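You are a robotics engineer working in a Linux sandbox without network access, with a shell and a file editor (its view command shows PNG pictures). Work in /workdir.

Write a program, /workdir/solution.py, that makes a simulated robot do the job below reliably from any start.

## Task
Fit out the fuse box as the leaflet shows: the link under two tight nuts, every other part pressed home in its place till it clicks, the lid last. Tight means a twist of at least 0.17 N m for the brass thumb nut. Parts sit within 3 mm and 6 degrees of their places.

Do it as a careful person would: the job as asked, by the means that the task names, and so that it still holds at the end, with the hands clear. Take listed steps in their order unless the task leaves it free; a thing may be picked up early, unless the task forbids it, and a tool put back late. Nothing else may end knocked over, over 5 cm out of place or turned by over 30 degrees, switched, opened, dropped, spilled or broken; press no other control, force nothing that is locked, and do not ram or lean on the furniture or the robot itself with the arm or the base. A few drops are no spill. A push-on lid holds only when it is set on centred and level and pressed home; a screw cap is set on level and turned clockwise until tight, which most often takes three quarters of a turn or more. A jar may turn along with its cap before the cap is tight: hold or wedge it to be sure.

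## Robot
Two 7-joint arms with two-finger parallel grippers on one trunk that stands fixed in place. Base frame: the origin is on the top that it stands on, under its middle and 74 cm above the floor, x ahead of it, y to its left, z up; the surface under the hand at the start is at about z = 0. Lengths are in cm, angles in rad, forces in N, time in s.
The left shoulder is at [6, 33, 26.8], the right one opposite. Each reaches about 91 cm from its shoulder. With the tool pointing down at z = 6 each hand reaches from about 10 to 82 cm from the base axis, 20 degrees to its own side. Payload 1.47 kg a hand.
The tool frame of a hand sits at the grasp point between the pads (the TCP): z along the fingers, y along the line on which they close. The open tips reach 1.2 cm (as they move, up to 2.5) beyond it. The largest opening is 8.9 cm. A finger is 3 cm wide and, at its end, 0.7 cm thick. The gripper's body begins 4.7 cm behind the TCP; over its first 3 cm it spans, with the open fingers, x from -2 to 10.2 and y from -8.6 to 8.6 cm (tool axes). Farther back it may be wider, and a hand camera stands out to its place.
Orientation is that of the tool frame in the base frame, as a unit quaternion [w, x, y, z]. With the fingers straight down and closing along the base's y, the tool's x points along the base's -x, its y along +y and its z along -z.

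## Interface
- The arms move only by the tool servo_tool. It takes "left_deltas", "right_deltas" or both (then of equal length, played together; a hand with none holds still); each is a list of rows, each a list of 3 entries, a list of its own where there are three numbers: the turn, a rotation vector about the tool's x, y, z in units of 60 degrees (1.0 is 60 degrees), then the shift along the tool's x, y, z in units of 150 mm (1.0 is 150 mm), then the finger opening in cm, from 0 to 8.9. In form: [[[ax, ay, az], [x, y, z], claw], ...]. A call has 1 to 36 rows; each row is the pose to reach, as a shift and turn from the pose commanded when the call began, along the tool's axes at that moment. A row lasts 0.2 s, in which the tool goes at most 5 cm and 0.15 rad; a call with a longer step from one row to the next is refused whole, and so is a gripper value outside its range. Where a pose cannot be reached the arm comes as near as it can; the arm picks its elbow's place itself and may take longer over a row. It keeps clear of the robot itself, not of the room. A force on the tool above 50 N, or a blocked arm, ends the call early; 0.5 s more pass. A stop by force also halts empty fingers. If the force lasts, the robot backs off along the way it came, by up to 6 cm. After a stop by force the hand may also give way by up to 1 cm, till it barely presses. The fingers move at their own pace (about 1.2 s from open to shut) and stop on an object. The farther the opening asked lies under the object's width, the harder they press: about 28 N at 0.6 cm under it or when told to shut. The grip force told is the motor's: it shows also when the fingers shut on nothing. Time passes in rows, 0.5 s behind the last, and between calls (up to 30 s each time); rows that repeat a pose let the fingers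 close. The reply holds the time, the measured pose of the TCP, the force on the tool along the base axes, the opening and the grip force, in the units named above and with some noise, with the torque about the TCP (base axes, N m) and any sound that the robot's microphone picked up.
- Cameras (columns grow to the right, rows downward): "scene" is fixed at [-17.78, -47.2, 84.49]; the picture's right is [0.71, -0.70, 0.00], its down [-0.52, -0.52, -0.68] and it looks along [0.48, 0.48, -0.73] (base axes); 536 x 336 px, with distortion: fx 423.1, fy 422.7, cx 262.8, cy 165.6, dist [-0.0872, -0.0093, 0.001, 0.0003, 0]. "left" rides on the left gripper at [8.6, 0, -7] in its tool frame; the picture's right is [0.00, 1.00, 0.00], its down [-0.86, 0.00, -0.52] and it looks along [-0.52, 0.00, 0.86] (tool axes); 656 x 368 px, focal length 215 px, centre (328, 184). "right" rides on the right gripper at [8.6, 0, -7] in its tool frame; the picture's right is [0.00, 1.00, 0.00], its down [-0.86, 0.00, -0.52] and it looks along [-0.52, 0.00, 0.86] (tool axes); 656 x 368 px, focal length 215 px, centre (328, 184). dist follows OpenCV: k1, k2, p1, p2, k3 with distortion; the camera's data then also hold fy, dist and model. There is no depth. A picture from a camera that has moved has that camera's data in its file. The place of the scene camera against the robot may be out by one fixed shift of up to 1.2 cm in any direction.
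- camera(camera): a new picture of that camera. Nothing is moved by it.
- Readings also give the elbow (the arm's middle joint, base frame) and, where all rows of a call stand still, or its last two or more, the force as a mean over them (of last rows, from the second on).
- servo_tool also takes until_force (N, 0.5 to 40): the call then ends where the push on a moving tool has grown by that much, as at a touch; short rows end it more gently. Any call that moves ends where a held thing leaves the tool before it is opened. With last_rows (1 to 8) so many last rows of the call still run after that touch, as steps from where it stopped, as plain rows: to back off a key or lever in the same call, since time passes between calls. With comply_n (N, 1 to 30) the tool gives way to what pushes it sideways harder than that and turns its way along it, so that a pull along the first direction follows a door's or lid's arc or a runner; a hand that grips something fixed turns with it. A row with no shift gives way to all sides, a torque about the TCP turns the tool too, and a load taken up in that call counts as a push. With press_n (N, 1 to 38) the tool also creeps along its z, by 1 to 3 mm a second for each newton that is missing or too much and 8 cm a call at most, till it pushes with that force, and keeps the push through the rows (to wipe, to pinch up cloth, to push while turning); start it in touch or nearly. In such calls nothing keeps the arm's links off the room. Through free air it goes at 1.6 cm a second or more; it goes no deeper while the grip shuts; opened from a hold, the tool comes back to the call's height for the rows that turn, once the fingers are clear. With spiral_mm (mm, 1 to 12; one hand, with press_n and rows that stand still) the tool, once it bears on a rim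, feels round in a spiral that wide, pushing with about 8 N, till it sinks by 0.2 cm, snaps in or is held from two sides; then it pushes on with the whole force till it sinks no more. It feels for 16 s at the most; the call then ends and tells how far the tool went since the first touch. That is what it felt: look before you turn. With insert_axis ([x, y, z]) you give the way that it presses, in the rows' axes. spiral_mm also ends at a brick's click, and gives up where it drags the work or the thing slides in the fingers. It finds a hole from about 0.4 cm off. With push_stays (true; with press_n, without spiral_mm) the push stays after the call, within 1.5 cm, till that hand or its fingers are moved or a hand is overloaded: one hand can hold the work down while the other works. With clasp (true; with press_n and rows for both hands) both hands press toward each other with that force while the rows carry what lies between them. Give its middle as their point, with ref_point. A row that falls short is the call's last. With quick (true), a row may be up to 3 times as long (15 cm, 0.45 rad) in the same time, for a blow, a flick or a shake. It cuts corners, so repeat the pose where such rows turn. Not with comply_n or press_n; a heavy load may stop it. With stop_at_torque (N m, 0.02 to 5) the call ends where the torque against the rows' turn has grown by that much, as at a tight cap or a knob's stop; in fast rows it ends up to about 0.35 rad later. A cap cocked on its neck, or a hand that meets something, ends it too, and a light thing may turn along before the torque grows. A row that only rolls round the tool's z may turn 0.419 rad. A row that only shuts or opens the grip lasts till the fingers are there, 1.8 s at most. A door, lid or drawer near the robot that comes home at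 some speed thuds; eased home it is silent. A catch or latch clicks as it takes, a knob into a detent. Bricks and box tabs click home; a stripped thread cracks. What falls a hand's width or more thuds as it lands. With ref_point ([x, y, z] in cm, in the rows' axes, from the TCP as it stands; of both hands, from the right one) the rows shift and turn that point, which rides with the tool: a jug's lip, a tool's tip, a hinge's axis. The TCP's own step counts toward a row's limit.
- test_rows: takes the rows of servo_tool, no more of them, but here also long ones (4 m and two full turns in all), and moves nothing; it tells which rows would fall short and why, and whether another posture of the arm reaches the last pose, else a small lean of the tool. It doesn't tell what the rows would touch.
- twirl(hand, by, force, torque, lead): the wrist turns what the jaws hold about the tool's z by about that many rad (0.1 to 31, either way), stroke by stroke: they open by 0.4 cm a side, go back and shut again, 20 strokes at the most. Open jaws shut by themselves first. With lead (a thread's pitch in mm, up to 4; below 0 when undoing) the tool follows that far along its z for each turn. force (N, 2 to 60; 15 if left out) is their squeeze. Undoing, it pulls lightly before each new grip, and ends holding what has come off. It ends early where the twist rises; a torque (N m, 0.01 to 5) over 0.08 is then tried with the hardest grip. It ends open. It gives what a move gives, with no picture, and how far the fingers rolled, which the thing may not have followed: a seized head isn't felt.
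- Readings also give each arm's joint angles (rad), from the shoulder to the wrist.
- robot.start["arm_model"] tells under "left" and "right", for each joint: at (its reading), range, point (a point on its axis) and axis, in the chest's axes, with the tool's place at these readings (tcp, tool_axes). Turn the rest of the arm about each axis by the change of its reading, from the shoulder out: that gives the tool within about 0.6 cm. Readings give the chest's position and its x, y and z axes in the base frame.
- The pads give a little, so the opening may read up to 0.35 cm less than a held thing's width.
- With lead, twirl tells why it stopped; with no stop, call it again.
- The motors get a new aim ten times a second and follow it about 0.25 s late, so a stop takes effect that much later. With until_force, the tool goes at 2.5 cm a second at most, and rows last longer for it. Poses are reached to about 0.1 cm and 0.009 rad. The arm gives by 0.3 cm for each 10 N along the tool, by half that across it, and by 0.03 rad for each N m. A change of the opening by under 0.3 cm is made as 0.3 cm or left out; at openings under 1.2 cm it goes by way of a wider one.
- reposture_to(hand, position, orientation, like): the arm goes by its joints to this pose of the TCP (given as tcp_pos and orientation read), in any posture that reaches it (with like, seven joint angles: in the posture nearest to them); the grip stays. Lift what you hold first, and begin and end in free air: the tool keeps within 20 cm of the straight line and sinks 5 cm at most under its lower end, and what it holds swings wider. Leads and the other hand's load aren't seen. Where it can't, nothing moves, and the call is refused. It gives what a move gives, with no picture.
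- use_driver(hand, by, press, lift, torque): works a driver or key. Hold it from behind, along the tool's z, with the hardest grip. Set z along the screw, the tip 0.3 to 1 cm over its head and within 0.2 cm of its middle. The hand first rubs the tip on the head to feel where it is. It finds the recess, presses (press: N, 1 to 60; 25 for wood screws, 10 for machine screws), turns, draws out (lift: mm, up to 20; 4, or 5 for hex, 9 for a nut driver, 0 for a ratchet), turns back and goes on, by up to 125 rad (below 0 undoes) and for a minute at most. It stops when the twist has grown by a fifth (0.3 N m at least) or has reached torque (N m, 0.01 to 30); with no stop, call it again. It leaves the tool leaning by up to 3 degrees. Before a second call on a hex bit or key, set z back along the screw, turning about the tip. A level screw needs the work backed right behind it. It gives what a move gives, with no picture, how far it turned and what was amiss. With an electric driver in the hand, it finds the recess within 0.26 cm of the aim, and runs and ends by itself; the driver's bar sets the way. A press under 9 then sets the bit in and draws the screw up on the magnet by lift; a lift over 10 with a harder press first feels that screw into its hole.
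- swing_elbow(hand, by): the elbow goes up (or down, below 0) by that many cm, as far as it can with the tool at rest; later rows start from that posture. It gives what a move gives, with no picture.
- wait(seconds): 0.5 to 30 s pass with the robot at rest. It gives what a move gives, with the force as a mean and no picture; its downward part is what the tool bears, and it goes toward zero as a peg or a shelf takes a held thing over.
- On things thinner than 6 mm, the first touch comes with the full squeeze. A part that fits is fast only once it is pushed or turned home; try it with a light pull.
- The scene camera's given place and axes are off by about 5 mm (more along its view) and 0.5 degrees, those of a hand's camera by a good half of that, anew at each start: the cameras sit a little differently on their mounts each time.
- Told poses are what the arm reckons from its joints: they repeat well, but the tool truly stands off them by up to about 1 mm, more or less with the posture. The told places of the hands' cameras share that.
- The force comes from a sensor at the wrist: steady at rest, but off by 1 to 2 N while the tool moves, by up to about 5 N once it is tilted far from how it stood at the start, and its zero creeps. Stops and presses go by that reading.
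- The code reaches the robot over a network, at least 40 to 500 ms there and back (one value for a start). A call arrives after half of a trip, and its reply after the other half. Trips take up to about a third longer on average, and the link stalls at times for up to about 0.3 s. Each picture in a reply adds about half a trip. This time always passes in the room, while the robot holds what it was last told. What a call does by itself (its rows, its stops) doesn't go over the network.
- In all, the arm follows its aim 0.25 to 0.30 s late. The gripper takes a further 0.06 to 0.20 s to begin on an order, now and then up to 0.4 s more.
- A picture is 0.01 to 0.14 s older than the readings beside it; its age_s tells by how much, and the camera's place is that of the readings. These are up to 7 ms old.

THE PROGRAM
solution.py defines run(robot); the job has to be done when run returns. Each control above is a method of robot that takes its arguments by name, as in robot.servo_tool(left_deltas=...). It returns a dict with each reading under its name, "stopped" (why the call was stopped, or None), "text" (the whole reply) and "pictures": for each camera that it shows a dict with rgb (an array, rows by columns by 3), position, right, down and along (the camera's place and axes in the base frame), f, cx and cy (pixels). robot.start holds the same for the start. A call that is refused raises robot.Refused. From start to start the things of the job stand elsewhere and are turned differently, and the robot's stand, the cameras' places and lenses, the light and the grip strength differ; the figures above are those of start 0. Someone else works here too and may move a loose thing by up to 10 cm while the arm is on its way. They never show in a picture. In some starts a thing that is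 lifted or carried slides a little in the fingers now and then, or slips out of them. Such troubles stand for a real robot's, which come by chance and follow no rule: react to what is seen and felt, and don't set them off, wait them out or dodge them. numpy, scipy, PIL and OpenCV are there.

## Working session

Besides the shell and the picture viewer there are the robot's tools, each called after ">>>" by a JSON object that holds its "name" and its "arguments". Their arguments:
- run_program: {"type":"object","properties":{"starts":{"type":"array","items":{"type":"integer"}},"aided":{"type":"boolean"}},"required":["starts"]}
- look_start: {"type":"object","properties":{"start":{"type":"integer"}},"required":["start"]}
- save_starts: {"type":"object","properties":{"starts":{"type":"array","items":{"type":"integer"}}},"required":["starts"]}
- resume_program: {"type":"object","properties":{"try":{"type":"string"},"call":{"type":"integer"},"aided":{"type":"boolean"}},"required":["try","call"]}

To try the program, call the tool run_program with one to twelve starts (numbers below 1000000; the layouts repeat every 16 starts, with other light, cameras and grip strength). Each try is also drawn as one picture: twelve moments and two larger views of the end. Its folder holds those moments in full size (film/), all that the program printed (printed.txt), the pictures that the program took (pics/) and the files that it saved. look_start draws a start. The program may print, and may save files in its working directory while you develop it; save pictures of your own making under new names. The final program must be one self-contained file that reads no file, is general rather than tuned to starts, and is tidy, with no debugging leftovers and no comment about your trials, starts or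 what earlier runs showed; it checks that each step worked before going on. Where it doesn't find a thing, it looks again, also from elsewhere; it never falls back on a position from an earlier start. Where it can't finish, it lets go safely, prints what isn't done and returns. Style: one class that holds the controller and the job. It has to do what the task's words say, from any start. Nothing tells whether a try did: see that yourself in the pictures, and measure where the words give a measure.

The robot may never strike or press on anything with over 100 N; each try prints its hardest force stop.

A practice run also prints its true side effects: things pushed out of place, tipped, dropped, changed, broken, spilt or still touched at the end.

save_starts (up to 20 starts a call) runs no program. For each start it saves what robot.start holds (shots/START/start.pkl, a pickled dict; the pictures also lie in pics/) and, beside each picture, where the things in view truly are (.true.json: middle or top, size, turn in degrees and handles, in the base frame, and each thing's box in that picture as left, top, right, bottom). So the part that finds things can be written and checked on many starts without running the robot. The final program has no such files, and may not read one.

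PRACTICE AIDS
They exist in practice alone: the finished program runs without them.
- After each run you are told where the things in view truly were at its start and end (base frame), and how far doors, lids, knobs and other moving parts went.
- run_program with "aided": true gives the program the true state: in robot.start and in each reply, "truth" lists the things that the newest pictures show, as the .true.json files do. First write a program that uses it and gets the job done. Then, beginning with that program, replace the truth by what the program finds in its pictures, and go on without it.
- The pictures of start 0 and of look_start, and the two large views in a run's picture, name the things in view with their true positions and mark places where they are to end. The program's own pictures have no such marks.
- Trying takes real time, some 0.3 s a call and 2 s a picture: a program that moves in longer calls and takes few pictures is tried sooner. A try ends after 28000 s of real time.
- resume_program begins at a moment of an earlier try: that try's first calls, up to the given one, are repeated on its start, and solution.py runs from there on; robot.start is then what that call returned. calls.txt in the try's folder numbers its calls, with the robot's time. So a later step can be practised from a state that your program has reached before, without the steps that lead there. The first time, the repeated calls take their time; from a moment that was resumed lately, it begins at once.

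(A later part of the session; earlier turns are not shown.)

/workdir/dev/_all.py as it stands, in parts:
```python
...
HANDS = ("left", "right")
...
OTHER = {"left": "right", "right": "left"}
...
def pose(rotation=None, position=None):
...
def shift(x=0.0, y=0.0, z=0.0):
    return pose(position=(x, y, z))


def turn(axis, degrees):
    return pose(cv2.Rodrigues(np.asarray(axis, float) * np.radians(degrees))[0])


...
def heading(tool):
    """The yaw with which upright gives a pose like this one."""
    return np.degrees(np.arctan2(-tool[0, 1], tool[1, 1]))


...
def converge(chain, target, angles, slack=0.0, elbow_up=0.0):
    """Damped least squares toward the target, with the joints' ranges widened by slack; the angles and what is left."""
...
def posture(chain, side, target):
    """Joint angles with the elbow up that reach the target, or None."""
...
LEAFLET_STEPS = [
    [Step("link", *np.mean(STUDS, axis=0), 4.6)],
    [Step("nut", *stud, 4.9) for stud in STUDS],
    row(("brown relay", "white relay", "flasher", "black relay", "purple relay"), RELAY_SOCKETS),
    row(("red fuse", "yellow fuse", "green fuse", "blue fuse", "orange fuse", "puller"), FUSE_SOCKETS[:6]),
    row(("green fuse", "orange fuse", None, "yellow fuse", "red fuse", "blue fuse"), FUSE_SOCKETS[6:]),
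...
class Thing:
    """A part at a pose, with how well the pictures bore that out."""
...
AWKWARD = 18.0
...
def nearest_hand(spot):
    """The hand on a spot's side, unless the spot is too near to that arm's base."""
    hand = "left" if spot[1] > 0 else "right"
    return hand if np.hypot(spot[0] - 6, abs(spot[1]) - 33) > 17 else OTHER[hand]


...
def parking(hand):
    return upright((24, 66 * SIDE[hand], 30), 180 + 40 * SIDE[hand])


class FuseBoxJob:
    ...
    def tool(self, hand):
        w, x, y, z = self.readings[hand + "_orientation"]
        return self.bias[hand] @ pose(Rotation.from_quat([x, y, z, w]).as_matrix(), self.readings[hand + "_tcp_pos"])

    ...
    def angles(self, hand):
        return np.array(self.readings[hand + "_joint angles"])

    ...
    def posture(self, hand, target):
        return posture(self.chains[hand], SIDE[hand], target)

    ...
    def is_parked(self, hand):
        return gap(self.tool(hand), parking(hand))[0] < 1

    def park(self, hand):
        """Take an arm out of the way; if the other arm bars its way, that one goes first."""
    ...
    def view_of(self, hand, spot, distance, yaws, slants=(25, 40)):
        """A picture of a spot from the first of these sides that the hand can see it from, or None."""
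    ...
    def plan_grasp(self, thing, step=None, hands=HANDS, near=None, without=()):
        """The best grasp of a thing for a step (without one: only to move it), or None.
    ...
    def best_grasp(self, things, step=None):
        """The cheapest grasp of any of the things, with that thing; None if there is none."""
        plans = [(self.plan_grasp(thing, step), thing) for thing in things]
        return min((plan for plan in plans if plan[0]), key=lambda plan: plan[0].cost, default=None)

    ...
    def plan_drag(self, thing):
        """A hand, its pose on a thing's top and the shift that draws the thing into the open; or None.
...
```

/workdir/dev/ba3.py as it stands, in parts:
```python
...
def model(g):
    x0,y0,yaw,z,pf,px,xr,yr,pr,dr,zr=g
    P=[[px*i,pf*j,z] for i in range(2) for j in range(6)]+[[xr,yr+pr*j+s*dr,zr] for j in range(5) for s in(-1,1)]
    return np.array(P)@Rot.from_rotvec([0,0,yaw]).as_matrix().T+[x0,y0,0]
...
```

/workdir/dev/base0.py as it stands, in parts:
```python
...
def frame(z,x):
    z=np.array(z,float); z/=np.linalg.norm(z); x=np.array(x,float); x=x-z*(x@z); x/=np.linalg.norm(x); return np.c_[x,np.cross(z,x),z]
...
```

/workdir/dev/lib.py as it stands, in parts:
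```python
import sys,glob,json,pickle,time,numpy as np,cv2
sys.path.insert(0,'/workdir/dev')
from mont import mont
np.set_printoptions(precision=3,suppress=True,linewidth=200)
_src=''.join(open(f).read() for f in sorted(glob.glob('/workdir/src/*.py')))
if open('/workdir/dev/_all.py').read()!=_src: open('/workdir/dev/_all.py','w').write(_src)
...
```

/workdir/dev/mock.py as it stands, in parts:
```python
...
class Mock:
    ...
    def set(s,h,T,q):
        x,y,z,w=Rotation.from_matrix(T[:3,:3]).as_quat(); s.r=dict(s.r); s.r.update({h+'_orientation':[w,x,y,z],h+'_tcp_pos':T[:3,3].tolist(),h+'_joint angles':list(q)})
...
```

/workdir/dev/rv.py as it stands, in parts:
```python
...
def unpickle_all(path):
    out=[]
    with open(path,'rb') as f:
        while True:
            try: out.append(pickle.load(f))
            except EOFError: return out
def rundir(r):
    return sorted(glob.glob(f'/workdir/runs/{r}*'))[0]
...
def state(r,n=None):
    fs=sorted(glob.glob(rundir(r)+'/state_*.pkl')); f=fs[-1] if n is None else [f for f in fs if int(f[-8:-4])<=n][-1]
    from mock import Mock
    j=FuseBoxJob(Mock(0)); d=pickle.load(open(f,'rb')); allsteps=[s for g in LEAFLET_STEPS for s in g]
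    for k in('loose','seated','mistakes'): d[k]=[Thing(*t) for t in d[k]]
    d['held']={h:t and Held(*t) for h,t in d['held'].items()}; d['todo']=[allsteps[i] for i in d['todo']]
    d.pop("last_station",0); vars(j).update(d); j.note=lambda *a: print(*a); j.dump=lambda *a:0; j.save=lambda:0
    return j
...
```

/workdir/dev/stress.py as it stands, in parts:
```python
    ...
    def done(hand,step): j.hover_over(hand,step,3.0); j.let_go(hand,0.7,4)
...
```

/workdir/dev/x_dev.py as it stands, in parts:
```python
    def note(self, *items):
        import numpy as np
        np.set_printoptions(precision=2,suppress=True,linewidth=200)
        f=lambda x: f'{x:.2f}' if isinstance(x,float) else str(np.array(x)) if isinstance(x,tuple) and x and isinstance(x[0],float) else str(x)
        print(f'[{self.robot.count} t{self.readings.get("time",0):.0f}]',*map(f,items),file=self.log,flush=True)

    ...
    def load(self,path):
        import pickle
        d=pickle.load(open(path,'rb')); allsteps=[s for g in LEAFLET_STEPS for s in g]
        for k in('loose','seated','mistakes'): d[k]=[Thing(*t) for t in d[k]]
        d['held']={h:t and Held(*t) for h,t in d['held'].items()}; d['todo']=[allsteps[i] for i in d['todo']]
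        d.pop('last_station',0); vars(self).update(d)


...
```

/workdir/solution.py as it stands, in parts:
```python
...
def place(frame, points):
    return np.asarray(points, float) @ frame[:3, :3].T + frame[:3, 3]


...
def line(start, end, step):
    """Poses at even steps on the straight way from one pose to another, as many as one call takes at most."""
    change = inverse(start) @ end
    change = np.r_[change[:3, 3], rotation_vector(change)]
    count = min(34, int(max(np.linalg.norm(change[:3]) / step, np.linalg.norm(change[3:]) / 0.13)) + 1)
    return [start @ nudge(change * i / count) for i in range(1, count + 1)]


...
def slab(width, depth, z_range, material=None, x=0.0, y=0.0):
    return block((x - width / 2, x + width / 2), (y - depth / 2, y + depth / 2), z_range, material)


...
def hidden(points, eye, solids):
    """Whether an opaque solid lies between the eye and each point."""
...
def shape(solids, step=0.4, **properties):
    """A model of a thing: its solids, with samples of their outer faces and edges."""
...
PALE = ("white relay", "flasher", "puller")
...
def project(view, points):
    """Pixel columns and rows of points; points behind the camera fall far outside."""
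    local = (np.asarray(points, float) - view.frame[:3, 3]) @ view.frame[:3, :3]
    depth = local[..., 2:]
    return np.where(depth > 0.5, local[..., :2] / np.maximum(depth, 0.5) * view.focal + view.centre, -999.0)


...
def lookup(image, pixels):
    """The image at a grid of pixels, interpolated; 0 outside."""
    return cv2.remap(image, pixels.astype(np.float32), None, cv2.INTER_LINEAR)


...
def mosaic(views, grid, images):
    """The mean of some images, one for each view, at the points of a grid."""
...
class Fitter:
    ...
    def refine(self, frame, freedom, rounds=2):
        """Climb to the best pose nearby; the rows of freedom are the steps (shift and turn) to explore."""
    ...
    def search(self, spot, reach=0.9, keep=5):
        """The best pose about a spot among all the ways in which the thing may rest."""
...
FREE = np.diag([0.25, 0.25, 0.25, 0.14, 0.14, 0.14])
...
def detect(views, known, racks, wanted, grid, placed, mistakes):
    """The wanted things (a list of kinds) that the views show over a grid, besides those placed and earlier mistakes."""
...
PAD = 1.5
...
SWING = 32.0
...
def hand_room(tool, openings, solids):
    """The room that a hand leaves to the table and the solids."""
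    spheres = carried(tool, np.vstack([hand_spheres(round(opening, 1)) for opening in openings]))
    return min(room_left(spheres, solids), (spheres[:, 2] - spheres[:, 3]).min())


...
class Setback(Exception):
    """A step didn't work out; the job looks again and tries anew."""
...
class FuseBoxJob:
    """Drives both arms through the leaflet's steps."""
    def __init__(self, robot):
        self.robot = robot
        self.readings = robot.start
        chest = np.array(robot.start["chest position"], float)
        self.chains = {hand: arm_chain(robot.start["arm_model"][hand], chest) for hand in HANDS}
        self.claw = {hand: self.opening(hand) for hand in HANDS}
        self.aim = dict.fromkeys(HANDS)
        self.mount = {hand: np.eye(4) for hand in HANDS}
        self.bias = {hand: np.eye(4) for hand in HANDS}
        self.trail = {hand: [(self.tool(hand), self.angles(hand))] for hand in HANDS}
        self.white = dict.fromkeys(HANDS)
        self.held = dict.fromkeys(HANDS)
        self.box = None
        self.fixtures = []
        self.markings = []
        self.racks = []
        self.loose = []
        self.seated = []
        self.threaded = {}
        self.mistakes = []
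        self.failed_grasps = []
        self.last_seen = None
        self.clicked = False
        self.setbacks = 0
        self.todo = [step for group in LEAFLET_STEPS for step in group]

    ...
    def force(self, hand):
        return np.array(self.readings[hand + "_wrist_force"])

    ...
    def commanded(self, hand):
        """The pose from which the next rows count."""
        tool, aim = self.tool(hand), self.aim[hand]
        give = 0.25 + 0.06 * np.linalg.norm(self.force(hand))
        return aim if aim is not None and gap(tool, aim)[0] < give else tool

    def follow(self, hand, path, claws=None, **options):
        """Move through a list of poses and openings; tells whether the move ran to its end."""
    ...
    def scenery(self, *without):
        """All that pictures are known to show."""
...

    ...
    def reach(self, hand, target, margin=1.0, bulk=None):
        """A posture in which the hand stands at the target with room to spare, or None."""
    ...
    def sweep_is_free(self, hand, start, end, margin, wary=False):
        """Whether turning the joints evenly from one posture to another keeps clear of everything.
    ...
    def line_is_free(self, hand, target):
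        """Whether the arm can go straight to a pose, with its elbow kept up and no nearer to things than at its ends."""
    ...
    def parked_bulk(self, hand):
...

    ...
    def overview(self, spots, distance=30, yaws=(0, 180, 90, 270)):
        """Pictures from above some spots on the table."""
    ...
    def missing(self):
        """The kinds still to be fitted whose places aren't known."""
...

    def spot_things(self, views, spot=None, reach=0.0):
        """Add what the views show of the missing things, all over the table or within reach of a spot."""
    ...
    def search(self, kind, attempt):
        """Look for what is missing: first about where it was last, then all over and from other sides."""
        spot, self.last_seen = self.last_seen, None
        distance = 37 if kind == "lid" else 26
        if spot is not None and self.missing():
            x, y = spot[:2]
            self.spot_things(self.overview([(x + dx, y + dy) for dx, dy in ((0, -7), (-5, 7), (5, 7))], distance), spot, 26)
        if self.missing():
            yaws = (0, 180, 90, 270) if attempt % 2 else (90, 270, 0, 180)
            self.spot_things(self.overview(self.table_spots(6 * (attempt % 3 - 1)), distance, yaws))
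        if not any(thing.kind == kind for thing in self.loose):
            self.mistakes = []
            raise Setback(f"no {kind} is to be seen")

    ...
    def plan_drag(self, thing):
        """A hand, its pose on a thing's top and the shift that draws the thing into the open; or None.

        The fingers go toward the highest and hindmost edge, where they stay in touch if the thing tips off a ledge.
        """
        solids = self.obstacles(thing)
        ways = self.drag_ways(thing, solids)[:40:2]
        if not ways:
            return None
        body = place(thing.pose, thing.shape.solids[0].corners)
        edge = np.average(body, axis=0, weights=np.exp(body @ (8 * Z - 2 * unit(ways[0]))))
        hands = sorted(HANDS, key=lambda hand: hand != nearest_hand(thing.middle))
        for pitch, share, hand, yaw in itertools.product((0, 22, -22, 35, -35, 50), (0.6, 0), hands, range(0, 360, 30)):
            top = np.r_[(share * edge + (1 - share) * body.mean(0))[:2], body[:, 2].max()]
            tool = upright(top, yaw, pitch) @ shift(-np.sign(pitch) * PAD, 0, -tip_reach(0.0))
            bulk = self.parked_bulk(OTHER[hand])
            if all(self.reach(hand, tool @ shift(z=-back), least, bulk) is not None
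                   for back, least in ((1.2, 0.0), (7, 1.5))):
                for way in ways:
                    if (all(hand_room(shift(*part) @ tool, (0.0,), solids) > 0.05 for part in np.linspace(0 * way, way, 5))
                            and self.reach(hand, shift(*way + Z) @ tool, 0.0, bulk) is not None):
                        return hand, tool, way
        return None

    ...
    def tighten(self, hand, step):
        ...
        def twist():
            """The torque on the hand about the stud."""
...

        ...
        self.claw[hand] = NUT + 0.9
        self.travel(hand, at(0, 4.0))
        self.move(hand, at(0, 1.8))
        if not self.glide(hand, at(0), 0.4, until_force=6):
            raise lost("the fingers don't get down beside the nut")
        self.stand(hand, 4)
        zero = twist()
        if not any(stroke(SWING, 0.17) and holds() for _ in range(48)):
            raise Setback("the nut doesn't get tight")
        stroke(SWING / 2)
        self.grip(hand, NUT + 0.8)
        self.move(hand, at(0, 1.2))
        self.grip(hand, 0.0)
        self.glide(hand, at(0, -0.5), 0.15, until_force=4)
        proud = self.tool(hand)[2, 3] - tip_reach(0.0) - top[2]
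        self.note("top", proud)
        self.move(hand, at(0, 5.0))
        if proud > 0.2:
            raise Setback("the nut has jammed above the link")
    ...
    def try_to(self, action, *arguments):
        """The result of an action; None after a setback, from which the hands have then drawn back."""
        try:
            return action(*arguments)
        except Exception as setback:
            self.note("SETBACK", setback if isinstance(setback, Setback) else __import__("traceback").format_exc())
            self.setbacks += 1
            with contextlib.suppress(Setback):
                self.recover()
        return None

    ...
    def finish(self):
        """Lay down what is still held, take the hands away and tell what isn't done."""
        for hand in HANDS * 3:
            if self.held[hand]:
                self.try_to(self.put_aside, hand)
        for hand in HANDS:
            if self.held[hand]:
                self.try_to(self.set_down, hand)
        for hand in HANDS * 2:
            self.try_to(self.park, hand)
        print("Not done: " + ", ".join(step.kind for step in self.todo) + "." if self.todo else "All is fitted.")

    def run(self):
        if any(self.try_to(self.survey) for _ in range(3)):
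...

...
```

```bash
cd /workdir; cat > dev/p6.py <<'E'
from rv import *
from mock import *
np.set_printoptions(precision=1,suppress=True,linewidth=200)
steps=[s for g in LEAFLET_STEPS for s in g]
runs={}
for d in sorted(glob.glob('/workdir/runs/0[34]*_start*')):
    fs=sorted(glob.glob(d+'/state_*.pkl'))
    if fs and int(fs[0][-8:-4])<70: runs[int(d.split('start')[1])%16]=d.split('/')[-1]
for L in range(int(sys.argv[1]),16,2):
    if L not in runs: print(L,'no run'); continue
    j=state(runs[L],70); j.note=lambda *a:0; t0=time.time(); o=[]; rng=np.random.default_rng(L)
    for h in HANDS: j.robot.set(h,parking(h),j.posture(h,parking(h)))
    j.readings=j.robot.r
    for s in steps:
        things=[t for t in j.loose if t.kind==s.kind]
        if not things: o.append(s.kind+' MISSING'); continue
        p=j.best_grasp(things,s); t=p[1] if p else things[0]
        if not p or p[0].cost>10.5:
            P=t.pose.copy(); res=[]
            for i in range(5):
                c=t.middle; t.pose=shift(*c)@shift(*rng.normal(0,.07,2))@turn(Z,rng.normal(0,2))@shift(*-c)@P
                g=j.plan_grasp(t,s); 
                res.append(f'{g.use[0]}{g.cost:.0f}' if g and g.cost<AWKWARD else (f'({g.cost:.0f})' if g else '')+('D' if j.plan_drag(t) else 'X'))
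                t.pose=P
            o.append(f'{s.kind}{t.middle}:'+','.join(res))
        j.loose.remove(t); j.seated.append(Thing(s.kind,j.box@s.seat))
    print(L,runs[L],j.box[:2,3],f'{time.time()-t0:.0f}s',' | '.join(o),flush=True)
E
(timeout 560 ./py dev/p6.py 0 > /tmp/s1.txt 2>&1 & timeout 560 ./py dev/p6.py 1 > /tmp/s2.txt 2>&1; wait); cat /tmp/s1.txt /tmp/s2.txt | sort -n
```

```text
0 038_start80 [35.1  3. ] 30s link[18.3 30.5  0.8]:m12,m12,m11,m11,m11 | red fuse MISSING
1 044_start97 [25.  8.] 66s flasher[  4.9 -17.4   1.4]:m12,m12,m12,m12,m12 | puller[ 18.4 -25.9   2.5]:m17,m17,m17,m17,m17 | yellow fuse[  6.5 -23.3   0.4]:m13,m13,m13,m13,m13 | red fuse[ 2.8 -8.9  0.4]:m16,m16,m16,m16,m16
2 043_start98 [35. 13.] 29s white relay[40.1 25.3  2.2]:(24)D,D,(25)D,(22)D,D | blue fuse[ 11.5 -20.2   0.4]:m11,m12,m11,m13,m10
3 044_start99 [35.1 13. ] 32s nut[14.2 29.7  0.8]:m14,m13,m14,m12,m14 | green fuse[  8.6 -10.8   0.4]:m12,m12,m12,m12,m12 | green fuse[25.4  6.7  0.9]:D,D,m10,m11,m11
4 044_start100 [ 35.  -16.9] 28s orange fuse[ 26.9 -31.    0.4]:m14,m13,m14,m13,m14 | orange fuse[ 16.1 -37.5   0.4]:m17,m18,D,D,m15 | red fuse[ 13.3 -24.6   0.4]:m13,m15,m14,m15,m14
5 044_start101 [35.  3.] 34s orange fuse[ 21.  -33.3   0.4]:m11,m11,m10,m11,m11
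6 044_start102 [ 35. -27.] 31s white relay[ 20.6 -31.3   1.4]:m12,p5,m13,m12,m13 | green fuse[ 15.1 -43.2   0.4]:m11,m11,m11,m11,m11 | green fuse[ 15.  -28.2   0.4]:m14,m13,m14,m14,m14 | yellow fuse[ 25.8 -16.4   1.2]:D,D,D,D,D | red fuse[ 30.1 -40.5   0.9]:m11,m11,m11,m10,m10
7 043_start103 [35. 23.] 57s yellow fuse[ 7.5 15.4  0.4]:m11,m11,m11,m11,m11
8 044_start104 [30.  3.] 46s puller[ 23.3 -31.    2.7]:m11,m11,m11,m11,m11 | green fuse[9.7 3.2 0.4]:m12,m12,m12,m12,m12 | orange fuse[20.2 -3.2  1. ]:D,D,D,D,D | red fuse MISSING
9 043_start105 [35.  8.] 38s orange fuse[  8.2 -11.9   0.4]:m12,m12,m12,m12,m12 | red fuse[35.4 -4.1  1.3]:m11,D,m10,m11,D
10 032_start74 [34.9 13. ] 57s 
11 038_start91 [35. -2.] 63s nut[19.4 37.2  0.8]:m13,m13,m13,m13,m13 | red fuse[ 16.7 -21.5   0.4]:m12,m12,m12,m12,m13 | orange fuse[ 10.4 -20.8   0.4]:m14,m14,m14,m14,m14 | red fuse[ 38.4 -14.5   1.1]:D,D,D,D,D
12 038_start92 [34.9 13.1] 52s flasher[36.5 -4.1  1.4]:m11,m11,m11,m11,m11 | green fuse[ 38.  -20.3   0.4]:D,D,D,D,D | green fuse[31.4 -1.8  0.4]:X,X,X,X,X | orange fuse[ 20.  -29.8   0.4]:m10,m11,m11,m11,m11
13 044_start109 [35.  8.] 22s green fuse[ 60.9 -22.6   0.4]:m11,m11,m12,m12,m11
14 038_start94 [35. 13.] 37s flasher[40.2 -7.7  1.4]:D,m11,D,D,D | green fuse[29.5 -2.9  0.4]:m10,m12,m10,m10,m10 | orange fuse[ 20.9 -28.4   0.4]:m11,m11,m11,m10,m11 | blue fuse[26.1  9.5  1.1]:D,D,D,D,D
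15 044_start111 [35.1 13. ] 39s 
```

```bash
cd /workdir; grep -h "grasp green\|drag\|SETBACK\|grasp .* move\|spotted" runs/038_start92/log.txt | cut -c1-170; echo; grep -h "spotted\|SETBACK" runs/044_start104/log.txt runs/038_start80/log.txt | cut -c1-170; cat > /tmp/c5.py <<'E'
from rv import *
from mock import *
np.set_printoptions(precision=1,suppress=True,linewidth=200)
j=state('038_start92',70); p=np.array([31.4,-1.8,0.4])
print([(t.kind,t.middle) for t in j.loose if np.linalg.norm(t.middle-p)<8])
E
./py /tmp/c5.py
```

```text
[55 t105] spotted 20 missing 0
[349 t948] SETBACK the right hand can't grip the flasher
[360 t972] grasp blue fuse left move 7.41 4.04 [33.14  0.25  3.65] [-0.05 -0.   -1.  ]
[384 t1015] grasp flasher right move 9.44 5.17 [36.85 -3.79  2.83] [-0.  0. -1.]
[542 t1318] SETBACK there is no clear way for the left arm
[637 t1490] grasp green fuse right pass 1.70 4.04 [31.51 -2.69  2.6 ] [-0. -0. -1.]
[730 t1648] grasp orange fuse left move 8.48 4.04 [13.68  0.33  2.6 ] [-0.  0. -1.]
[737 t1660] SETBACK the orange fuse has left the left hand
[746 t1684] spotted [('orange fuse', [11.9, 1.6, 0.4], np.float64(0.29))] missing 0
[751 t1696] grasp orange fuse right move 12.06 4.04 [ 20.15 -29.61   3.  ] [-0.26 -0.53 -0.81]
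[840 t1870] drag green fuse [ 38.03 -20.31   0.43] right [-0. -7.  0.] [ 0.  0. -1.]
[845 t1888] dragged [ 0.09 -6.89  0.05] [-0.7  1.   4.4] None
[852 t1900] spotted [('green fuse', [38.0, -27.3, 0.4], np.float64(0.37))] missing 0
[860 t1913] grasp green fuse right pass 3.25 4.04 [ 38.41 -28.05   2.6 ] [ 0.  0. -1.]
[904 t1986] grasp orange fuse right move 13.36 4.04 [11.88  1.6   2.99] [-0.08 -0.4  -0.91]
[965 t2088] grasp yellow fuse left move 9.52 4.04 [14.69 17.87  2.99] [ 0.07  0.4  -0.91]

[55 t113] spotted 19 missing 1
[64 t163] spotted [] missing 1
[99 t252] spotted [] missing 1
[196 t593] spotted [] missing 1
[216 t641] spotted [] missing 1
[238 t695] spotted [('red fuse', [2.6, -20.2, 0.4], np.float64(0.33))] missing 0
[248 t717] SETBACK the nut isn't where it was seen
[254 t727] spotted [('nut', [30.9, 32.9, 0.8], np.float64(0.23))] missing 0
[969 t2244] SETBACK the right hand can't grip the orange fuse
[978 t2269] SETBACK the right hand falls short of its place
[990 t2299] spotted [] missing 1
[1010 t2343] spotted [('orange fuse', [16.8, -2.3, 0.4], np.float64(0.35))] missing 0
[58 t108] spotted 19 missing 1
[63 t146] spotted [] missing 1
[83 t186] spotted [] missing 1
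[107 t229] spotted [('red fuse', [62.9, -24.5, 0.4], np.float64(0.34))] missing 0
[397 t1025] SETBACK there is no clear way for the left arm
[568 t1329] SETBACK there is no clear way for the right arm
[575 t1336] SETBACK there is no clear way for the right arm
[('blue fuse', array([33. ,  0.3,  1.2])), ('green fuse', array([31.4, -1.8,  0.4])), ('flasher', array([36.5, -4.1,  1.4]))]
```

```bash
cd /workdir; ls -la runs/044_start109/film; ls runs/044_start109; ls runs/044_start109/pics | tail -5; ls runs/044_start109/pics | wc -l; tail -4 runs/044_start109/calls.txt; python3 -c "
from PIL import Image; import glob
for f in sorted(glob.glob('runs/044_start109/film/*')): print(f,Image.open(f).size)"; tail -12 runs/044_start109/log.txt | cut -c1-200
```

```text
total 2596
drwxr-xr-x 2 agent agent   4096 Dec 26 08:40 .
drwxr-xr-x 4 agent agent   4096 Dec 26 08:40 ..
-rw-r--r-- 1 agent agent 238491 Jan  1  1970 00_0s.png
-rw-r--r-- 1 agent agent 217624 Jan  1  1970 01_42s.png
-rw-r--r-- 1 agent agent 214032 Jan  1  1970 02_126s.png
-rw-r--r-- 1 agent agent 215279 Jan  1  1970 03_187s.png
-rw-r--r-- 1 agent agent 215865 Jan  1  1970 04_343s.png
-rw-r--r-- 1 agent agent 215199 Jan  1  1970 05_478s.png
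-rw-r--r-- 1 agent agent 219848 Jan  1  1970 06_792s.png
-rw-r--r-- 1 agent agent 215312 Jan  1  1970 07_1088s.png
-rw-r--r-- 1 agent agent 214214 Jan  1  1970 08_1342s.png
-rw-r--r-- 1 agent agent 221021 Jan  1  1970 09_1568s.png
-rw-r--r-- 1 agent agent 219852 Jan  1  1970 10_1930s.png
-rw-r--r-- 1 agent agent 220481 Jan  1  1970 11_2206s.png
calls.pkl
calls.txt
film
film.png
held_0077.pkl
held_0289.pkl
held_0302.pkl
held_0331.pkl
held_0346.pkl
held_0377.pkl
held_0390.pkl
held_0423.pkl
held_0436.pkl
held_0466.pkl
held_0481.pkl
held_0512.pkl
held_0527.pkl
held_0554.pkl
held_0569.pkl
held_0620.pkl
held_0634.pkl
held_0661.pkl
held_0677.pkl
held_0704.pkl
held_0719.pkl
held_0746.pkl
held_0802.pkl
held_0815.pkl
held_0846.pkl
held_0860.pkl
held_0895.pkl
held_0909.pkl
held_0938.pkl
held_0951.pkl
held_1000.pkl
held_1013.pkl
held_1041.pkl
log.txt
pics
printed.txt
solution.py
state_0052.pkl
state_0085.pkl
state_0177.pkl
state_0267.pkl
state_0309.pkl
state_0353.pkl
state_0397.pkl
state_0443.pkl
state_0488.pkl
state_0534.pkl
state_0576.pkl
state_0641.pkl
state_0684.pkl
state_0726.pkl
state_0753.pkl
state_0822.pkl
state_0872.pkl
state_0916.pkl
state_0958.pkl
state_1020.pkl
state_1048.pkl
views.pkl
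985_left.png
996_right.json
996_right.png
997_left.json
997_left.png
276
1049 2198.0 s servo_tool
1050 2200.9 s reposture_to
1051 2204.0 s reposture_to
1052 2206.2 s reposture_to
runs/044_start109/film/00_0s.png (640, 400)
runs/044_start109/film/01_42s.png (640, 400)
runs/044_start109/film/02_126s.png (640, 400)
runs/044_start109/film/03_187s.png (640, 400)
runs/044_start109/film/04_343s.png (640, 400)
runs/044_start109/film/05_478s.png (640, 400)
runs/044_start109/film/06_792s.png (640, 400)
runs/044_start109/film/07_1088s.png (640, 400)
runs/044_start109/film/08_1342s.png (640, 400)
runs/044_start109/film/09_1568s.png (640, 400)
runs/044_start109/film/10_1930s.png (640, 400)
runs/044_start109/film/11_2206s.png (640, 400)
[1018 t2144] pressed -0.09 True
[1028 t2160] review lid lid 0.21 0.23 [37.3  44.17  3.3 ] [-0.  0. -1.]
[1028 t2160] grasp lid left set 0.27 3.84 [37.3  44.17  7.65] [ 0.  0. -1.]
[1032 t2168] closed 1.59 [-0.1  1.2  1.3] 27.80
[1041 t2182] held lid 188.04 122.24 [0.15 0.72] [-0.16 -0.1   0.  ] [-0.   -0.26  0.  ] ('err', [-0.95, 0.17, -6.67], 0)
[1042 t2186] lower 6 1.82 [ 0.2  0.9 -0.9] None None
[1043 t2188] lower 5 0.61 [ 0.   0.8 -0.5] None None
[1044 t2190] press 14 {} [34.87  7.78 10.09] [-0.3  0.9  9.6] None
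[1044 t2190] gate -0.03
[1045 t2192] press 28 {} [34.81  7.77  9.94] [-1.5  2.2 27. ] snap
[1046 t2194] press 1 {'comply_n': 1} [34.81  7.77  9.94] [2.9 0.5 0.1] None
[1046 t2194] pressed -0.18 True
```

```bash
cd /workdir; cat > dev/stress2.py <<'E'
from rv import *
from mock import Mock
np.set_printoptions(precision=1,suppress=True,linewidth=200)
RUNS=['038_start80','044_start97','043_start98','044_start100','044_start102','043_start103','044_start104']
class M2(Mock):
    def reposture_to(s,hand,position,orientation,like):
        w,x,y,z=orientation; T=pose(Rotation.from_quat([x,y,z,w]).as_matrix(),position)
        q,e=converge(s.ch[hand],T,np.array(like),0.08); s.set(hand,T,q+s.rng.normal(0,0.002,7)); return s.r
bad=n=0
for seed in range(int(sys.argv[1]),int(sys.argv[1])+int(sys.argv[2])):
    rng=np.random.default_rng(seed); j=state(RUNS[seed%len(RUNS)],70); j.note=lambda *a:0
    M=M2(0); M.rng=rng; j.robot=M; j.aim=dict.fromkeys(HANDS); j.bias={h:np.eye(4) for h in HANDS}
    for h in HANDS:
        M.set(h,parking(h),j.posture(h,parking(h))); M.ch[h].tool=M.ch[h].tool@shift(*rng.normal(0,.12,3))
    j.readings=M.r; j.picture=lambda h: 1; j.trail={h:[(j.tool(h),j.angles(h))] for h in HANDS}
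    for k in range(12):
        spot=np.array([rng.uniform(0,64),rng.uniform(-55,55)+j.box[1,3]*.5,1]); h=nearest_hand(spot) if rng.random()<.75 else HANDS[rng.integers(2)]
        n+=1; was={a:(j.tool(a)[:3,3],j.tool(a)[:3,2],j.angles(a)) for a in HANDS}
        try:
            j.park(OTHER[h]); yaws=rng.permutation([0,90,180,270,45,135])[:4]
            j.view_of(h,spot,rng.choice([16,18,26,30,37]),yaws,((25,40),(15,30))[rng.integers(2)])
            was={a:(j.tool(a)[:3,3],j.tool(a)[:3,2],j.angles(a)) for a in HANDS}
            if rng.random()<.5: j.park(h)
        except Setback as e:
            bad+=1; print(seed,k,e,j.box[:2,3],[was[a] for a in HANDS if not j.is_parked(a)],flush=True); break
print(bad,'of',n)
E
(timeout 560 ./py dev/stress2.py 0 60 > /tmp/s1.txt 2>&1 & timeout 560 ./py dev/stress2.py 100 60 > /tmp/s2.txt 2>&1; wait); cat /tmp/s1.txt /tmp/s2.txt | grep -v "MOCK short" | cut -c1-260
```

```text
0 of 720
0 of 720
```

```bash
cd /workdir; cat > mkfinal <<'E'
#!/usr/bin/env bash
# final build: src without the dev notes, plus run()
cd /workdir; cat src/*.py | grep -v '^ *self\.\(note\|dump\|save\)(' > solution.py
printf '\n\ndef run(robot):\n    FuseBoxJob(robot).run()\n' >> solution.py
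python3 -m py_compile solution.py && wc -l solution.py
E
chmod +x mkfinal; ./mkfinal; awk 'length>120{print FILENAME": "FNR": "length}' solution.py | wc -l; awk 'length>120{print FNR": "$0}' solution.py; python3 - <<'E'
import re,ast
s=open('/workdir/solution.py').read(); t=ast.parse(s)
names=set()
for n in ast.walk(t):
    if isinstance(n,(ast.FunctionDef,ast.ClassDef)): names.add(n.name)
for n in t.body:
    if isinstance(n,ast.Assign):
        for x in ast.walk(n.targets[0]):
            if isinstance(x,ast.Name): names.add(x.id)
print('unused',[n for n in names if len(re.findall(r'\b'+n+r'\b',s))<2])
print('attrs',[a for a in set(re.findall(r'self\.(\w+) =',s)) if len(re.findall(r'\.'+a+r'\b',s))<2])
E
python3 -m pyflakes solution.py 2>&1 | head; python3 -m flake8 --version 2>&1 | head -1
```

```text
2256 solution.py
25
442:     "lid": part([slab(1.44, 5.9, (0, 1.7), "grey"), slab(14.25, 20.6, (1.7, 6.6), "clear")], ("grey",), X, 1.45, step=0.6),
486: LEAFLET = (shape([slab(18.0, 42.2, (0, 0.05), "white", x=-9.5), slab(6.9, 9.6, (-0.02, 0.04), "black", -5.0, -13.4)], 1.0),
598:     darkness, glint = (cv2.GaussianBlur(mosaic(views, grid, map(feature, views)), (0, 0), 1.0) for feature in (dark, gold))
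683:         misses = (((hue - h + 180) % 360 - 180) / hue_spread) ** 2 + ((saturation - s) / ds) ** 2 + (np.log(value / v) / dv) ** 2
764:             points, layers, weights = np.vstack([faces[:, :3], edges[:, :3]])[keep], np.r_[self.layers, ways][keep], weights[keep]
885:     return lookup(view.open, project(view, spot)[None, None])[0, 0] > 0.5 and not hidden(spot[None], view.frame[:3, 3], solids)[0]
963:     found = [fitter.search(spot, reach)] + [fitter.refine(guess, FREE * scale, 3) for guess in guesses for scale in (0.3, 0.7)]
1009:     """The wanted things (a list of kinds) that the views show over a grid, besides those placed and earlier mistakes."""
1045:     shown = [lookup(view.open, project(view, points)[None])[0] @ (1 / np.linalg.norm(points - view.frame[:3, 3], axis=1))
1170:                 result.append(SimpleNamespace(tool=tool, grip=grip, width=width, opening=width + slack, use=use, cost=cost))
1182:             tips = place(thing.pose @ base, [(x, y, 0) for x in (-PAD, PAD) for y in (-width / 2 - 1.3, width / 2 + 1.3)])
1430:             if error < 4e-3 and things > margin + 0.1 and own > least and (not sideways or self.line_is_free(hand, frame)):
1446:                     return all(self.sweep_is_free(hand, one[1], two[1], margin, wary) for one, two in zip(legs, legs[1:]))
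1455:         """Whether the arm can go straight to a pose, with its elbow kept up and no nearer to things than at its ends."""
1565:             counts = [sum(len(slots) for view, (slots, _) in zip(views, sightings) if view.hand == hand) for hand in HANDS]
1603:             found = detect(views, self.scenery(), self.racks, self.missing(), grid, self.loose + self.seated, self.mistakes)
1621:             self.spot_things(self.overview([(x + dx, y + dy) for dx, dy in ((0, -7), (-5, 7), (5, 7))], distance), spot, 26)
1638:         kinds = [kind for kind in PALE if any(step.kind == kind for step in self.todo)] if target.kind in PALE else [target.kind]
1673:         spot = place(tool @ self.held[hand].pose, (0, 0, model.size[2] - 0.4)) - min(2.5, model.size[0] / 2) * tool[:3, 0]
1861:                     if (all(hand_room(shift(*part) @ tool, (0.0,), solids) > 0.05 for part in np.linspace(0 * way, way, 5))
1875:         self.follow(hand, line(self.commanded(hand), shift(z=0.3) @ tool, 0.2) + line(shift(z=0.3) @ tool, shift(z=-0.8) @ tool, 0.1),
1878:         self.glide(hand, shift(*way) @ self.tool(hand), 0.12, press_n=push, comply_n=12, insert_axis=(-tool[2, :3]).tolist())
1887:         costs = (np.hypot(spots[:, 0] - 24, spots[:, 1] - np.clip(spots[:, 1], -12, 12)) + 12 * np.maximum(0, 5.5 - room)
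2085:         postures = [self.reach(hand, tool @ turn(Z, angle), -9, self.parked_bulk(OTHER[hand])) for angle in (SWING, -SWING)]
2100:             return self.readings[hand + "_moment"][2] + np.cross(self.tool(hand)[:3, 3] - top, self.force(hand))[2] / 100
unused []
attrs []
python3.13: No module named pyflakes
python3.13: No module named flake8
```

```bash
cd /workdir; cat > /tmp/e1.py <<'E'
import sys,glob; sys.path.insert(0,'/workdir/dev')
def sub(a,b):
    hits=[f for f in glob.glob('/workdir/src/*.py') if a in open(f).read()]
    assert len(hits)==1 and open(hits[0]).read().count(a)==1,(a,hits)
    s=open(hits[0]).read(); open(hits[0],'w').write(s.replace(a,b))
sub('''(1.7, 6.6), "clear")], ("grey",), X, 1.45, step=0.6),''','''(1.7, 6.6), "clear")],
                ("grey",), X, 1.45, step=0.6),''')
sub('''LEAFLET = (shape([slab(18.0, 42.2, (0, 0.05), "white", x=-9.5), slab(6.9, 9.6, (-0.02, 0.04), "black", -5.0, -13.4)], 1.0),''',
'''LEAFLET = (shape([slab(18.0, 42.2, (0, 0.05), "white", x=-9.5),
                  slab(6.9, 9.6, (-0.02, 0.04), "black", -5.0, -13.4)], 1.0),''')
sub('''    darkness, glint = (cv2.GaussianBlur(mosaic(views, grid, map(feature, views)), (0, 0), 1.0) for feature in (dark, gold))''',
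'''    darkness, glint = (cv2.GaussianBlur(mosaic(views, grid, map(feature, views)), (0, 0), 1.0)
                       for feature in (dark, gold))''')
sub('''        misses = (((hue - h + 180) % 360 - 180) / hue_spread) ** 2 + ((saturation - s) / ds) ** 2 + (np.log(value / v) / dv) ** 2''',
'''        misses = ((((hue - h + 180) % 360 - 180) / hue_spread) ** 2 + ((saturation - s) / ds) ** 2
                  + (np.log(value / v) / dv) ** 2)''')
sub('''            points, layers, weights = np.vstack([faces[:, :3], edges[:, :3]])[keep], np.r_[self.layers, ways][keep], weights[keep]''',
'''            points = np.vstack([faces[:, :3], edges[:, :3]])[keep]
            layers, weights = np.r_[self.layers, ways][keep], weights[keep]''')
sub('''    return lookup(view.open, project(view, spot)[None, None])[0, 0] > 0.5 and not hidden(spot[None], view.frame[:3, 3], solids)[0]''',
'''    in_picture = lookup(view.open, project(view, spot)[None, None])[0, 0] > 0.5
    return in_picture and not hidden(spot[None], view.frame[:3, 3], solids)[0]''')
sub('''    found = [fitter.search(spot, reach)] + [fitter.refine(guess, FREE * scale, 3) for guess in guesses for scale in (0.3, 0.7)]''',
'''    found = [fitter.search(spot, reach)]
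    found += [fitter.refine(guess, FREE * scale, 3) for guess in guesses for scale in (0.3, 0.7)]''')
sub('''"""The wanted things (a list of kinds) that the views show over a grid, besides those placed and earlier mistakes."""''',
'''"""The things of the wanted kinds that the views show over a grid, besides those placed or seen by mistake."""''')
sub('''    shown = [lookup(view.open, project(view, points)[None])[0] @ (1 / np.linalg.norm(points - view.frame[:3, 3], axis=1))
             for view in views]''','''    shown = [lookup(view.open, project(view, points)[None])[0]
             @ (1 / np.linalg.norm(points - view.frame[:3, 3], axis=1)) for view in views]''')
sub('''SimpleNamespace(tool=tool, grip=grip, width=width, opening=width + slack, use=use, cost=cost))''','''SimpleNamespace(tool=tool, grip=grip, width=width, opening=width + slack,
                                              use=use, cost=cost))''')
sub('''            tips = place(thing.pose @ base, [(x, y, 0) for x in (-PAD, PAD) for y in (-width / 2 - 1.3, width / 2 + 1.3)])''',
'''            tips = place(thing.pose @ base, [(x, y * (width / 2 + 1.3), 0) for x in (-PAD, PAD) for y in (-1, 1)])''')
sub('''            if error < 4e-3 and things > margin + 0.1 and own > least and (not sideways or self.line_is_free(hand, frame)):''',
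'''            if (error < 4e-3 and things > margin + 0.1 and own > least
                    and (not sideways or self.line_is_free(hand, frame))):''')
sub('''                    return all(self.sweep_is_free(hand, one[1], two[1], margin, wary) for one, two in zip(legs, legs[1:]))''',
'''                    return all(self.sweep_is_free(hand, one[1], two[1], margin, wary)
                               for one, two in itertools.pairwise(legs))''')
sub('''"""Whether the arm can go straight to a pose, with its elbow kept up and no nearer to things than at its ends."""''',
'''"""Whether the arm can go straight to a pose, elbow up and no nearer to things than at the line's ends."""''')
sub('''            counts = [sum(len(slots) for view, (slots, _) in zip(views, sightings) if view.hand == hand) for hand in HANDS]''',
'''            counts = [sum(len(slots) for view, (slots, _) in zip(views, sightings) if view.hand == hand)
                      for hand in HANDS]''')
sub('''            found = detect(views, self.scenery(), self.racks, self.missing(), grid, self.loose + self.seated, self.mistakes)''',
'''            found = detect(views, self.scenery(), self.racks, self.missing(), grid, self.loose + self.seated,
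                           self.mistakes)''')
sub('''            x, y = spot[:2]
            self.spot_things(self.overview([(x + dx, y + dy) for dx, dy in ((0, -7), (-5, 7), (5, 7))], distance), spot, 26)''',
'''            views = self.overview([tuple(spot[:2] + offset) for offset in ((0, -7), (-5, 7), (5, 7))], distance)
            self.spot_things(views, spot, 26)''')
sub('''        kinds = [kind for kind in PALE if any(step.kind == kind for step in self.todo)] if target.kind in PALE else [target.kind]
''','''        pale = [kind for kind in PALE if any(step.kind == kind for step in self.todo)]
        kinds = pale if target.kind in pale else [target.kind]
''')
sub('''        spot = place(tool @ self.held[hand].pose, (0, 0, model.size[2] - 0.4)) - min(2.5, model.size[0] / 2) * tool[:3, 0]''',
'''        foot = place(tool @ self.held[hand].pose, (0, 0, model.size[2] - 0.4))
        spot = foot - min(2.5, model.size[0] / 2) * tool[:3, 0]''')
sub('''                    if (all(hand_room(shift(*part) @ tool, (0.0,), solids) > 0.05 for part in np.linspace(0 * way, way, 5))
                            and self''','''                    path = (shift(*offset) @ tool for offset in np.linspace(0 * way, way, 5))
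                    if (all(hand_room(frame, (0.0,), solids) > 0.05 for frame in path)
                            and self''')
sub('''        self.follow(hand, line(self.commanded(hand), shift(z=0.3) @ tool, 0.2) + line(shift(z=0.3) @ tool, shift(z=-0.8) @ tool, 0.1),
                    until_force=3)''','''        over = shift(z=0.3) @ tool
        self.follow(hand, line(self.commanded(hand), over, 0.2) + line(over, shift(z=-0.8) @ tool, 0.1), until_force=3)''')
sub('''0.12, press_n=push, comply_n=12, insert_axis=(-tool[2, :3]).tolist())''','''0.12, press_n=push, comply_n=12,
                   insert_axis=(-tool[2, :3]).tolist())''')
sub('''        costs = (np.hypot(spots[:, 0] - 24, spots[:, 1] - np.clip(spots[:, 1], -12, 12)) + 12 * np.maximum(0, 5.5 - room)
                 + 5 * np.maximum(0, 27 - np.hypot(spots[:, 0] - 6, np.abs(spots[:, 1]) - 33)))''',
'''        x, y = spots[:, 0], np.abs(spots[:, 1])
        costs = (np.hypot(x - 24, np.maximum(0, y - 12)) + 12 * np.maximum(0, 5.5 - room)
                 + 5 * np.maximum(0, 27 - np.hypot(x - 6, y - 33)))''')
sub('''        postures = [self.reach(hand, tool @ turn(Z, angle), -9, self.parked_bulk(OTHER[hand])) for angle in (SWING, -SWING)]''',
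'''        bulk = self.parked_bulk(OTHER[hand])
        postures = [self.reach(hand, tool @ turn(Z, angle), -9, bulk) for angle in (SWING, -SWING)]''')
sub('''            return self.readings[hand + "_moment"][2] + np.cross(self.tool(hand)[:3, 3] - top, self.force(hand))[2] / 100''',
'''            lever = (self.tool(hand)[:3, 3] - top) / 100
            return self.readings[hand + "_moment"][2] + np.cross(lever, self.force(hand))[2]''')
sub('''            raise Setback("the nut doesn't get tight")
''','''            raise Setback("the nut doesn't get tight")
        print(f"The nut stands a twist of {twist() - zero:.2f} N m.")
''')
sub('''            self.note("SETBACK", setback''','''            print(f"Setback: {setback}.")
            self.note("SETBACK", setback''')
sub('''        self.trail = {''','''        self.home = {hand: self.tool(hand) for hand in HANDS}
        self.trail = {''')
sub('''            self.try_to(self.park, hand)
        print(''','''            self.try_to(self.park, hand)
        for hand in HANDS:
            self.try_to(self.travel, hand, self.home[hand])
        print(''')
sub('"""Lay down what is still held, take the hands away and tell what isn\'t done."""','"""Lay down what is still held, take the hands back to where they began and tell what isn\'t done."""')
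E
python3 /tmp/e1.py; ./mkfinal;  awk 'length>120{print FNR": "$0}' solution.py; grep -h "stroke" runs/044_start109/log.txt | tail -4 | cut -c1-200; python3 - <<'E'
import pickle
for n in range(16):
    s=pickle.load(open(f'/workdir/shots/{n}/start.pkl','rb')); print(s['left_tcp_pos'],s['right_tcp_pos'],s['left_orientation'],s['chest position'])
E
```

```text
2280 solution.py
[256 t761] stroke 32.00 0.17 {'stop_at_torque': np.float64(0.15550910851199753)} False -0.11 [ 0.2 -0.6  1.2] [ 0.07  0.01 -0.  ]
[258 t768] stroke 16.00 None {} True 0.15 [0.  2.7 0.8] [ 0.07  0.   -0.  ]
[260 t773] stroke 16.00 0.22 {'stop_at_torque': np.float64(0.23607790850726276)} False 0.02 [0.8 0.8 0.9] [ 0.07 -0.   -0.  ]
[262 t780] stroke 16.00 None {} True 0.02 [0.2 1.7 0.7] [ 0.07 -0.   -0.  ]
[43.56, 15.56, 28.1] [40.23, -22.9, 27.88] [0.0, 0.0, 1.0, 0.0] [-0.0, 0.01, 26.81]
[43.4, 47.17, 27.96] [46.27, -1.5, 34.59] [0.0, -0.001, 1.0, 0.0] [-0.01, 0.01, 26.79]
[37.35, 11.61, 29.84] [33.54, -20.25, 34.85] [-0.001, 0.0, 1.0, -0.001] [-0.0, -0.02, 26.82]
[42.25, 18.91, 27.73] [44.16, -13.85, 29.32] [0.0, 0.0, 1.0, 0.0] [0.0, 0.01, 26.8]
[46.27, -0.29, 33.96] [33.58, -48.79, 37.06] [0.0, 0.001, 1.0, 0.0] [-0.0, 0.01, 26.78]
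[31.96, 2.89, 37.08] [34.48, -30.88, 34.44] [0.0, -0.001, 1.0, 0.0] [0.01, 0.0, 26.8]
[45.69, -7.66, 26.38] [6.83, -73.06, 36.54] [0.0, -0.001, 1.0, -0.001] [-0.01, -0.01, 26.8]
[45.2, 30.63, 34.19] [36.63, -13.91, 35.51] [0.0, 0.0, 1.0, 0.0] [-0.0, -0.01, 26.8]
[38.55, -6.91, 35.36] [37.28, -47.63, 37.14] [0.0, 0.0, 1.0, 0.0] [-0.0, 0.01, 26.79]
[33.08, 21.02, 35.47] [38.03, -9.19, 32.73] [0.002, 0.0, 1.0, 0.0] [-0.0, -0.0, 26.81]
[43.59, 15.67, 27.99] [43.32, -27.09, 29.79] [0.0, 0.0, 1.0, 0.0] [0.01, 0.01, 26.8]
[46.21, 2.03, 30.36] [40.98, -39.0, 35.78] [0.0, 0.0, 1.0, 0.0] [-0.0, 0.02, 26.8]
[38.25, 8.37, 29.79] [40.24, -22.88, 29.91] [0.001, 0.001, 1.0, 0.0] [0.01, -0.0, 26.79]
[43.93, 14.59, 28.06] [34.33, -18.66, 36.63] [0.0, 0.0, 1.0, 0.0] [-0.01, -0.01, 26.8]
[38.21, 8.61, 34.86] [38.54, -25.57, 31.1] [0.001, 0.0, 1.0, -0.001] [-0.01, 0.02, 26.81]
[38.2, 8.52, 30.57] [40.96, -21.51, 30.92] [0.0, 0.0, 1.0, 0.0] [0.0, -0.0, 26.79]
```

```bash
cd /workdir; for r in runs/044_start{99,100,101,102,104,109,111} runs/043_start{98,103,105}; do grep -B4 "\] top " $r/log.txt | sed -E 's/\[[0-9]+ t[0-9]+\] //; s/\{.*\} //; s/stroke //; s/ \[.*//' | tr '\n' '|'; echo; done; cat > /tmp/c1.py <<'E'
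from rv import *
np.set_printoptions(precision=3,suppress=True,linewidth=220)
C=unpickle_all(rundir('044_start109')+'/calls.pkl')
for n,c,k,r,aim,bias in C[253:263]:
    h='left' if 'left_deltas' in k else 'right'; w,x,y,z=r[h+'_orientation']; R=Rotation.from_quat([x,y,z,w]).as_matrix()
    print(n,len(k[h+'_deltas']),k.get('stop_at_torque'),'yaw %.1f'%heading(pose(R)),r[h+'_moment'],r[h+'_wrist_force'],r[h+'_gripper_width'],r[h+'_gripper_force'],r.get('heard'),r['stopped'])
E
./mk >/dev/null; ./py /tmp/c1.py
```

```text
32.00 0.17 False -0.12|16.00 None True -0.01|16.00 0.22 False -0.06|16.00 None True 0.10|top -0.03|--|32.00 0.17 False -0.06|16.00 None True 0.16|16.00 0.22 False -0.02|16.00 None True 0.11|top -0.06|
32.00 0.17 False -0.12|16.00 None True 0.16|16.00 0.22 False -0.01|16.00 None True -0.09|top -0.01|--|32.00 0.17 False -0.15|16.00 None True 0.09|16.00 0.22 False -0.05|16.00 None True 0.11|top -0.07|
32.00 0.17 False -0.12|16.00 None True 0.27|16.00 0.22 False -0.02|16.00 None True 0.05|top 0.04|--|32.00 0.17 False -0.19|16.00 None True 0.20|16.00 0.22 False -0.11|16.00 None True 0.25|top -0.01|
32.00 0.17 False 0.01|16.00 None True 0.15|16.00 0.22 False -0.06|16.00 None True 0.19|top -0.02|--|32.00 0.17 False -0.08|16.00 None True 0.27|16.00 0.22 False -0.07|16.00 None True 0.22|top -0.05|
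32.00 0.17 False -0.03|16.00 None True 0.16|16.00 0.22 False -0.07|16.00 None True 0.18|top -0.05|--|32.00 0.17 False -0.13|16.00 None True 0.22|16.00 0.22 False -0.03|16.00 None True 0.23|top -0.08|
32.00 0.17 False -0.07|16.00 None True 0.30|16.00 0.22 False -0.05|16.00 None True 0.18|top -0.06|--|32.00 0.17 False -0.11|16.00 None True 0.15|16.00 0.22 False 0.02|16.00 None True 0.02|top -0.08|
32.00 0.17 False -0.11|16.00 None True -0.01|16.00 0.22 False 0.08|16.00 None True -0.02|top -0.02|--|32.00 0.17 False -0.10|16.00 None True 0.20|16.00 0.22 False -0.01|16.00 None True 0.19|top -0.04|
32.00 0.17 False -0.09|16.00 None True 0.18|16.00 0.22 False -0.14|16.00 None True 0.19|top -0.02|--|32.00 0.17 False -0.13|16.00 None True 0.16|16.00 0.22 False -0.03|16.00 None True 0.17|top -0.00|
32.00 0.17 False -0.15|16.00 None True 0.03|16.00 0.22 False -0.03|16.00 None True 0.03|top -0.03|--|32.00 0.17 False 0.00|16.00 None True 0.19|16.00 0.22 False -0.09|16.00 None True 0.22|top -0.00|
32.00 0.17 False -0.09|16.00 None True 0.14|16.00 0.22 False -0.11|16.00 None True 0.14|top -0.05|--|32.00 0.17 False -0.09|16.00 None True 0.25|16.00 0.22 False -0.09|16.00 None True 0.21|top -0.05|
254 11 0.16682160233175192 yaw 147.6 [-0.07, 0.06, 0.0] [2.7, -0.2, 0.8] 2.28 27.6 None None
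255 11 None yaw -148.3 [-0.07, 0.05, 0.01] [1.7, -1.7, 0.9] 2.28 27.6 None None
256 11 0.15550910851199753 yaw 154.0 [-0.06, 0.03, -0.1] [0.2, -0.6, 1.2] 2.28 28.4 None stopped in row 11 (right hand): the torque grew by the amount asked; the commanded pose is now the measured one
257 11 None yaw -163.7 [-0.07, 0.07, 0.03] [-0.2, 2.1, 0.5] 2.28 27.4 None None
258 11 None yaw 164.5 [-0.03, 0.06, 0.19] [0.0, 2.7, 0.8] 2.19 27.8 None None
259 11 None yaw -163.7 [0.01, 0.08, 0.03] [-0.2, 2.7, 0.6] 2.25 27.7 None None
260 11 0.23607790850726276 yaw -166.6 [-0.01, 0.1, 0.04] [0.8, 0.8, 0.9] 2.25 27.5 None stopped in row 3 (right hand): the torque grew by the amount asked; the commanded pose is now the measured one
261 11 None yaw -163.9 [0.03, 0.07, 0.07] [0.2, 0.1, 1.0] 2.19 27.9 None None
262 11 None yaw 163.8 [0.03, 0.03, 0.06] [0.2, 1.7, 0.7] 2.25 27.2 None None
263 2 None yaw 163.8 [-0.04, 0.02, 0.01] [0.4, 0.2, 0.6] 3.03 0.0 None None
```

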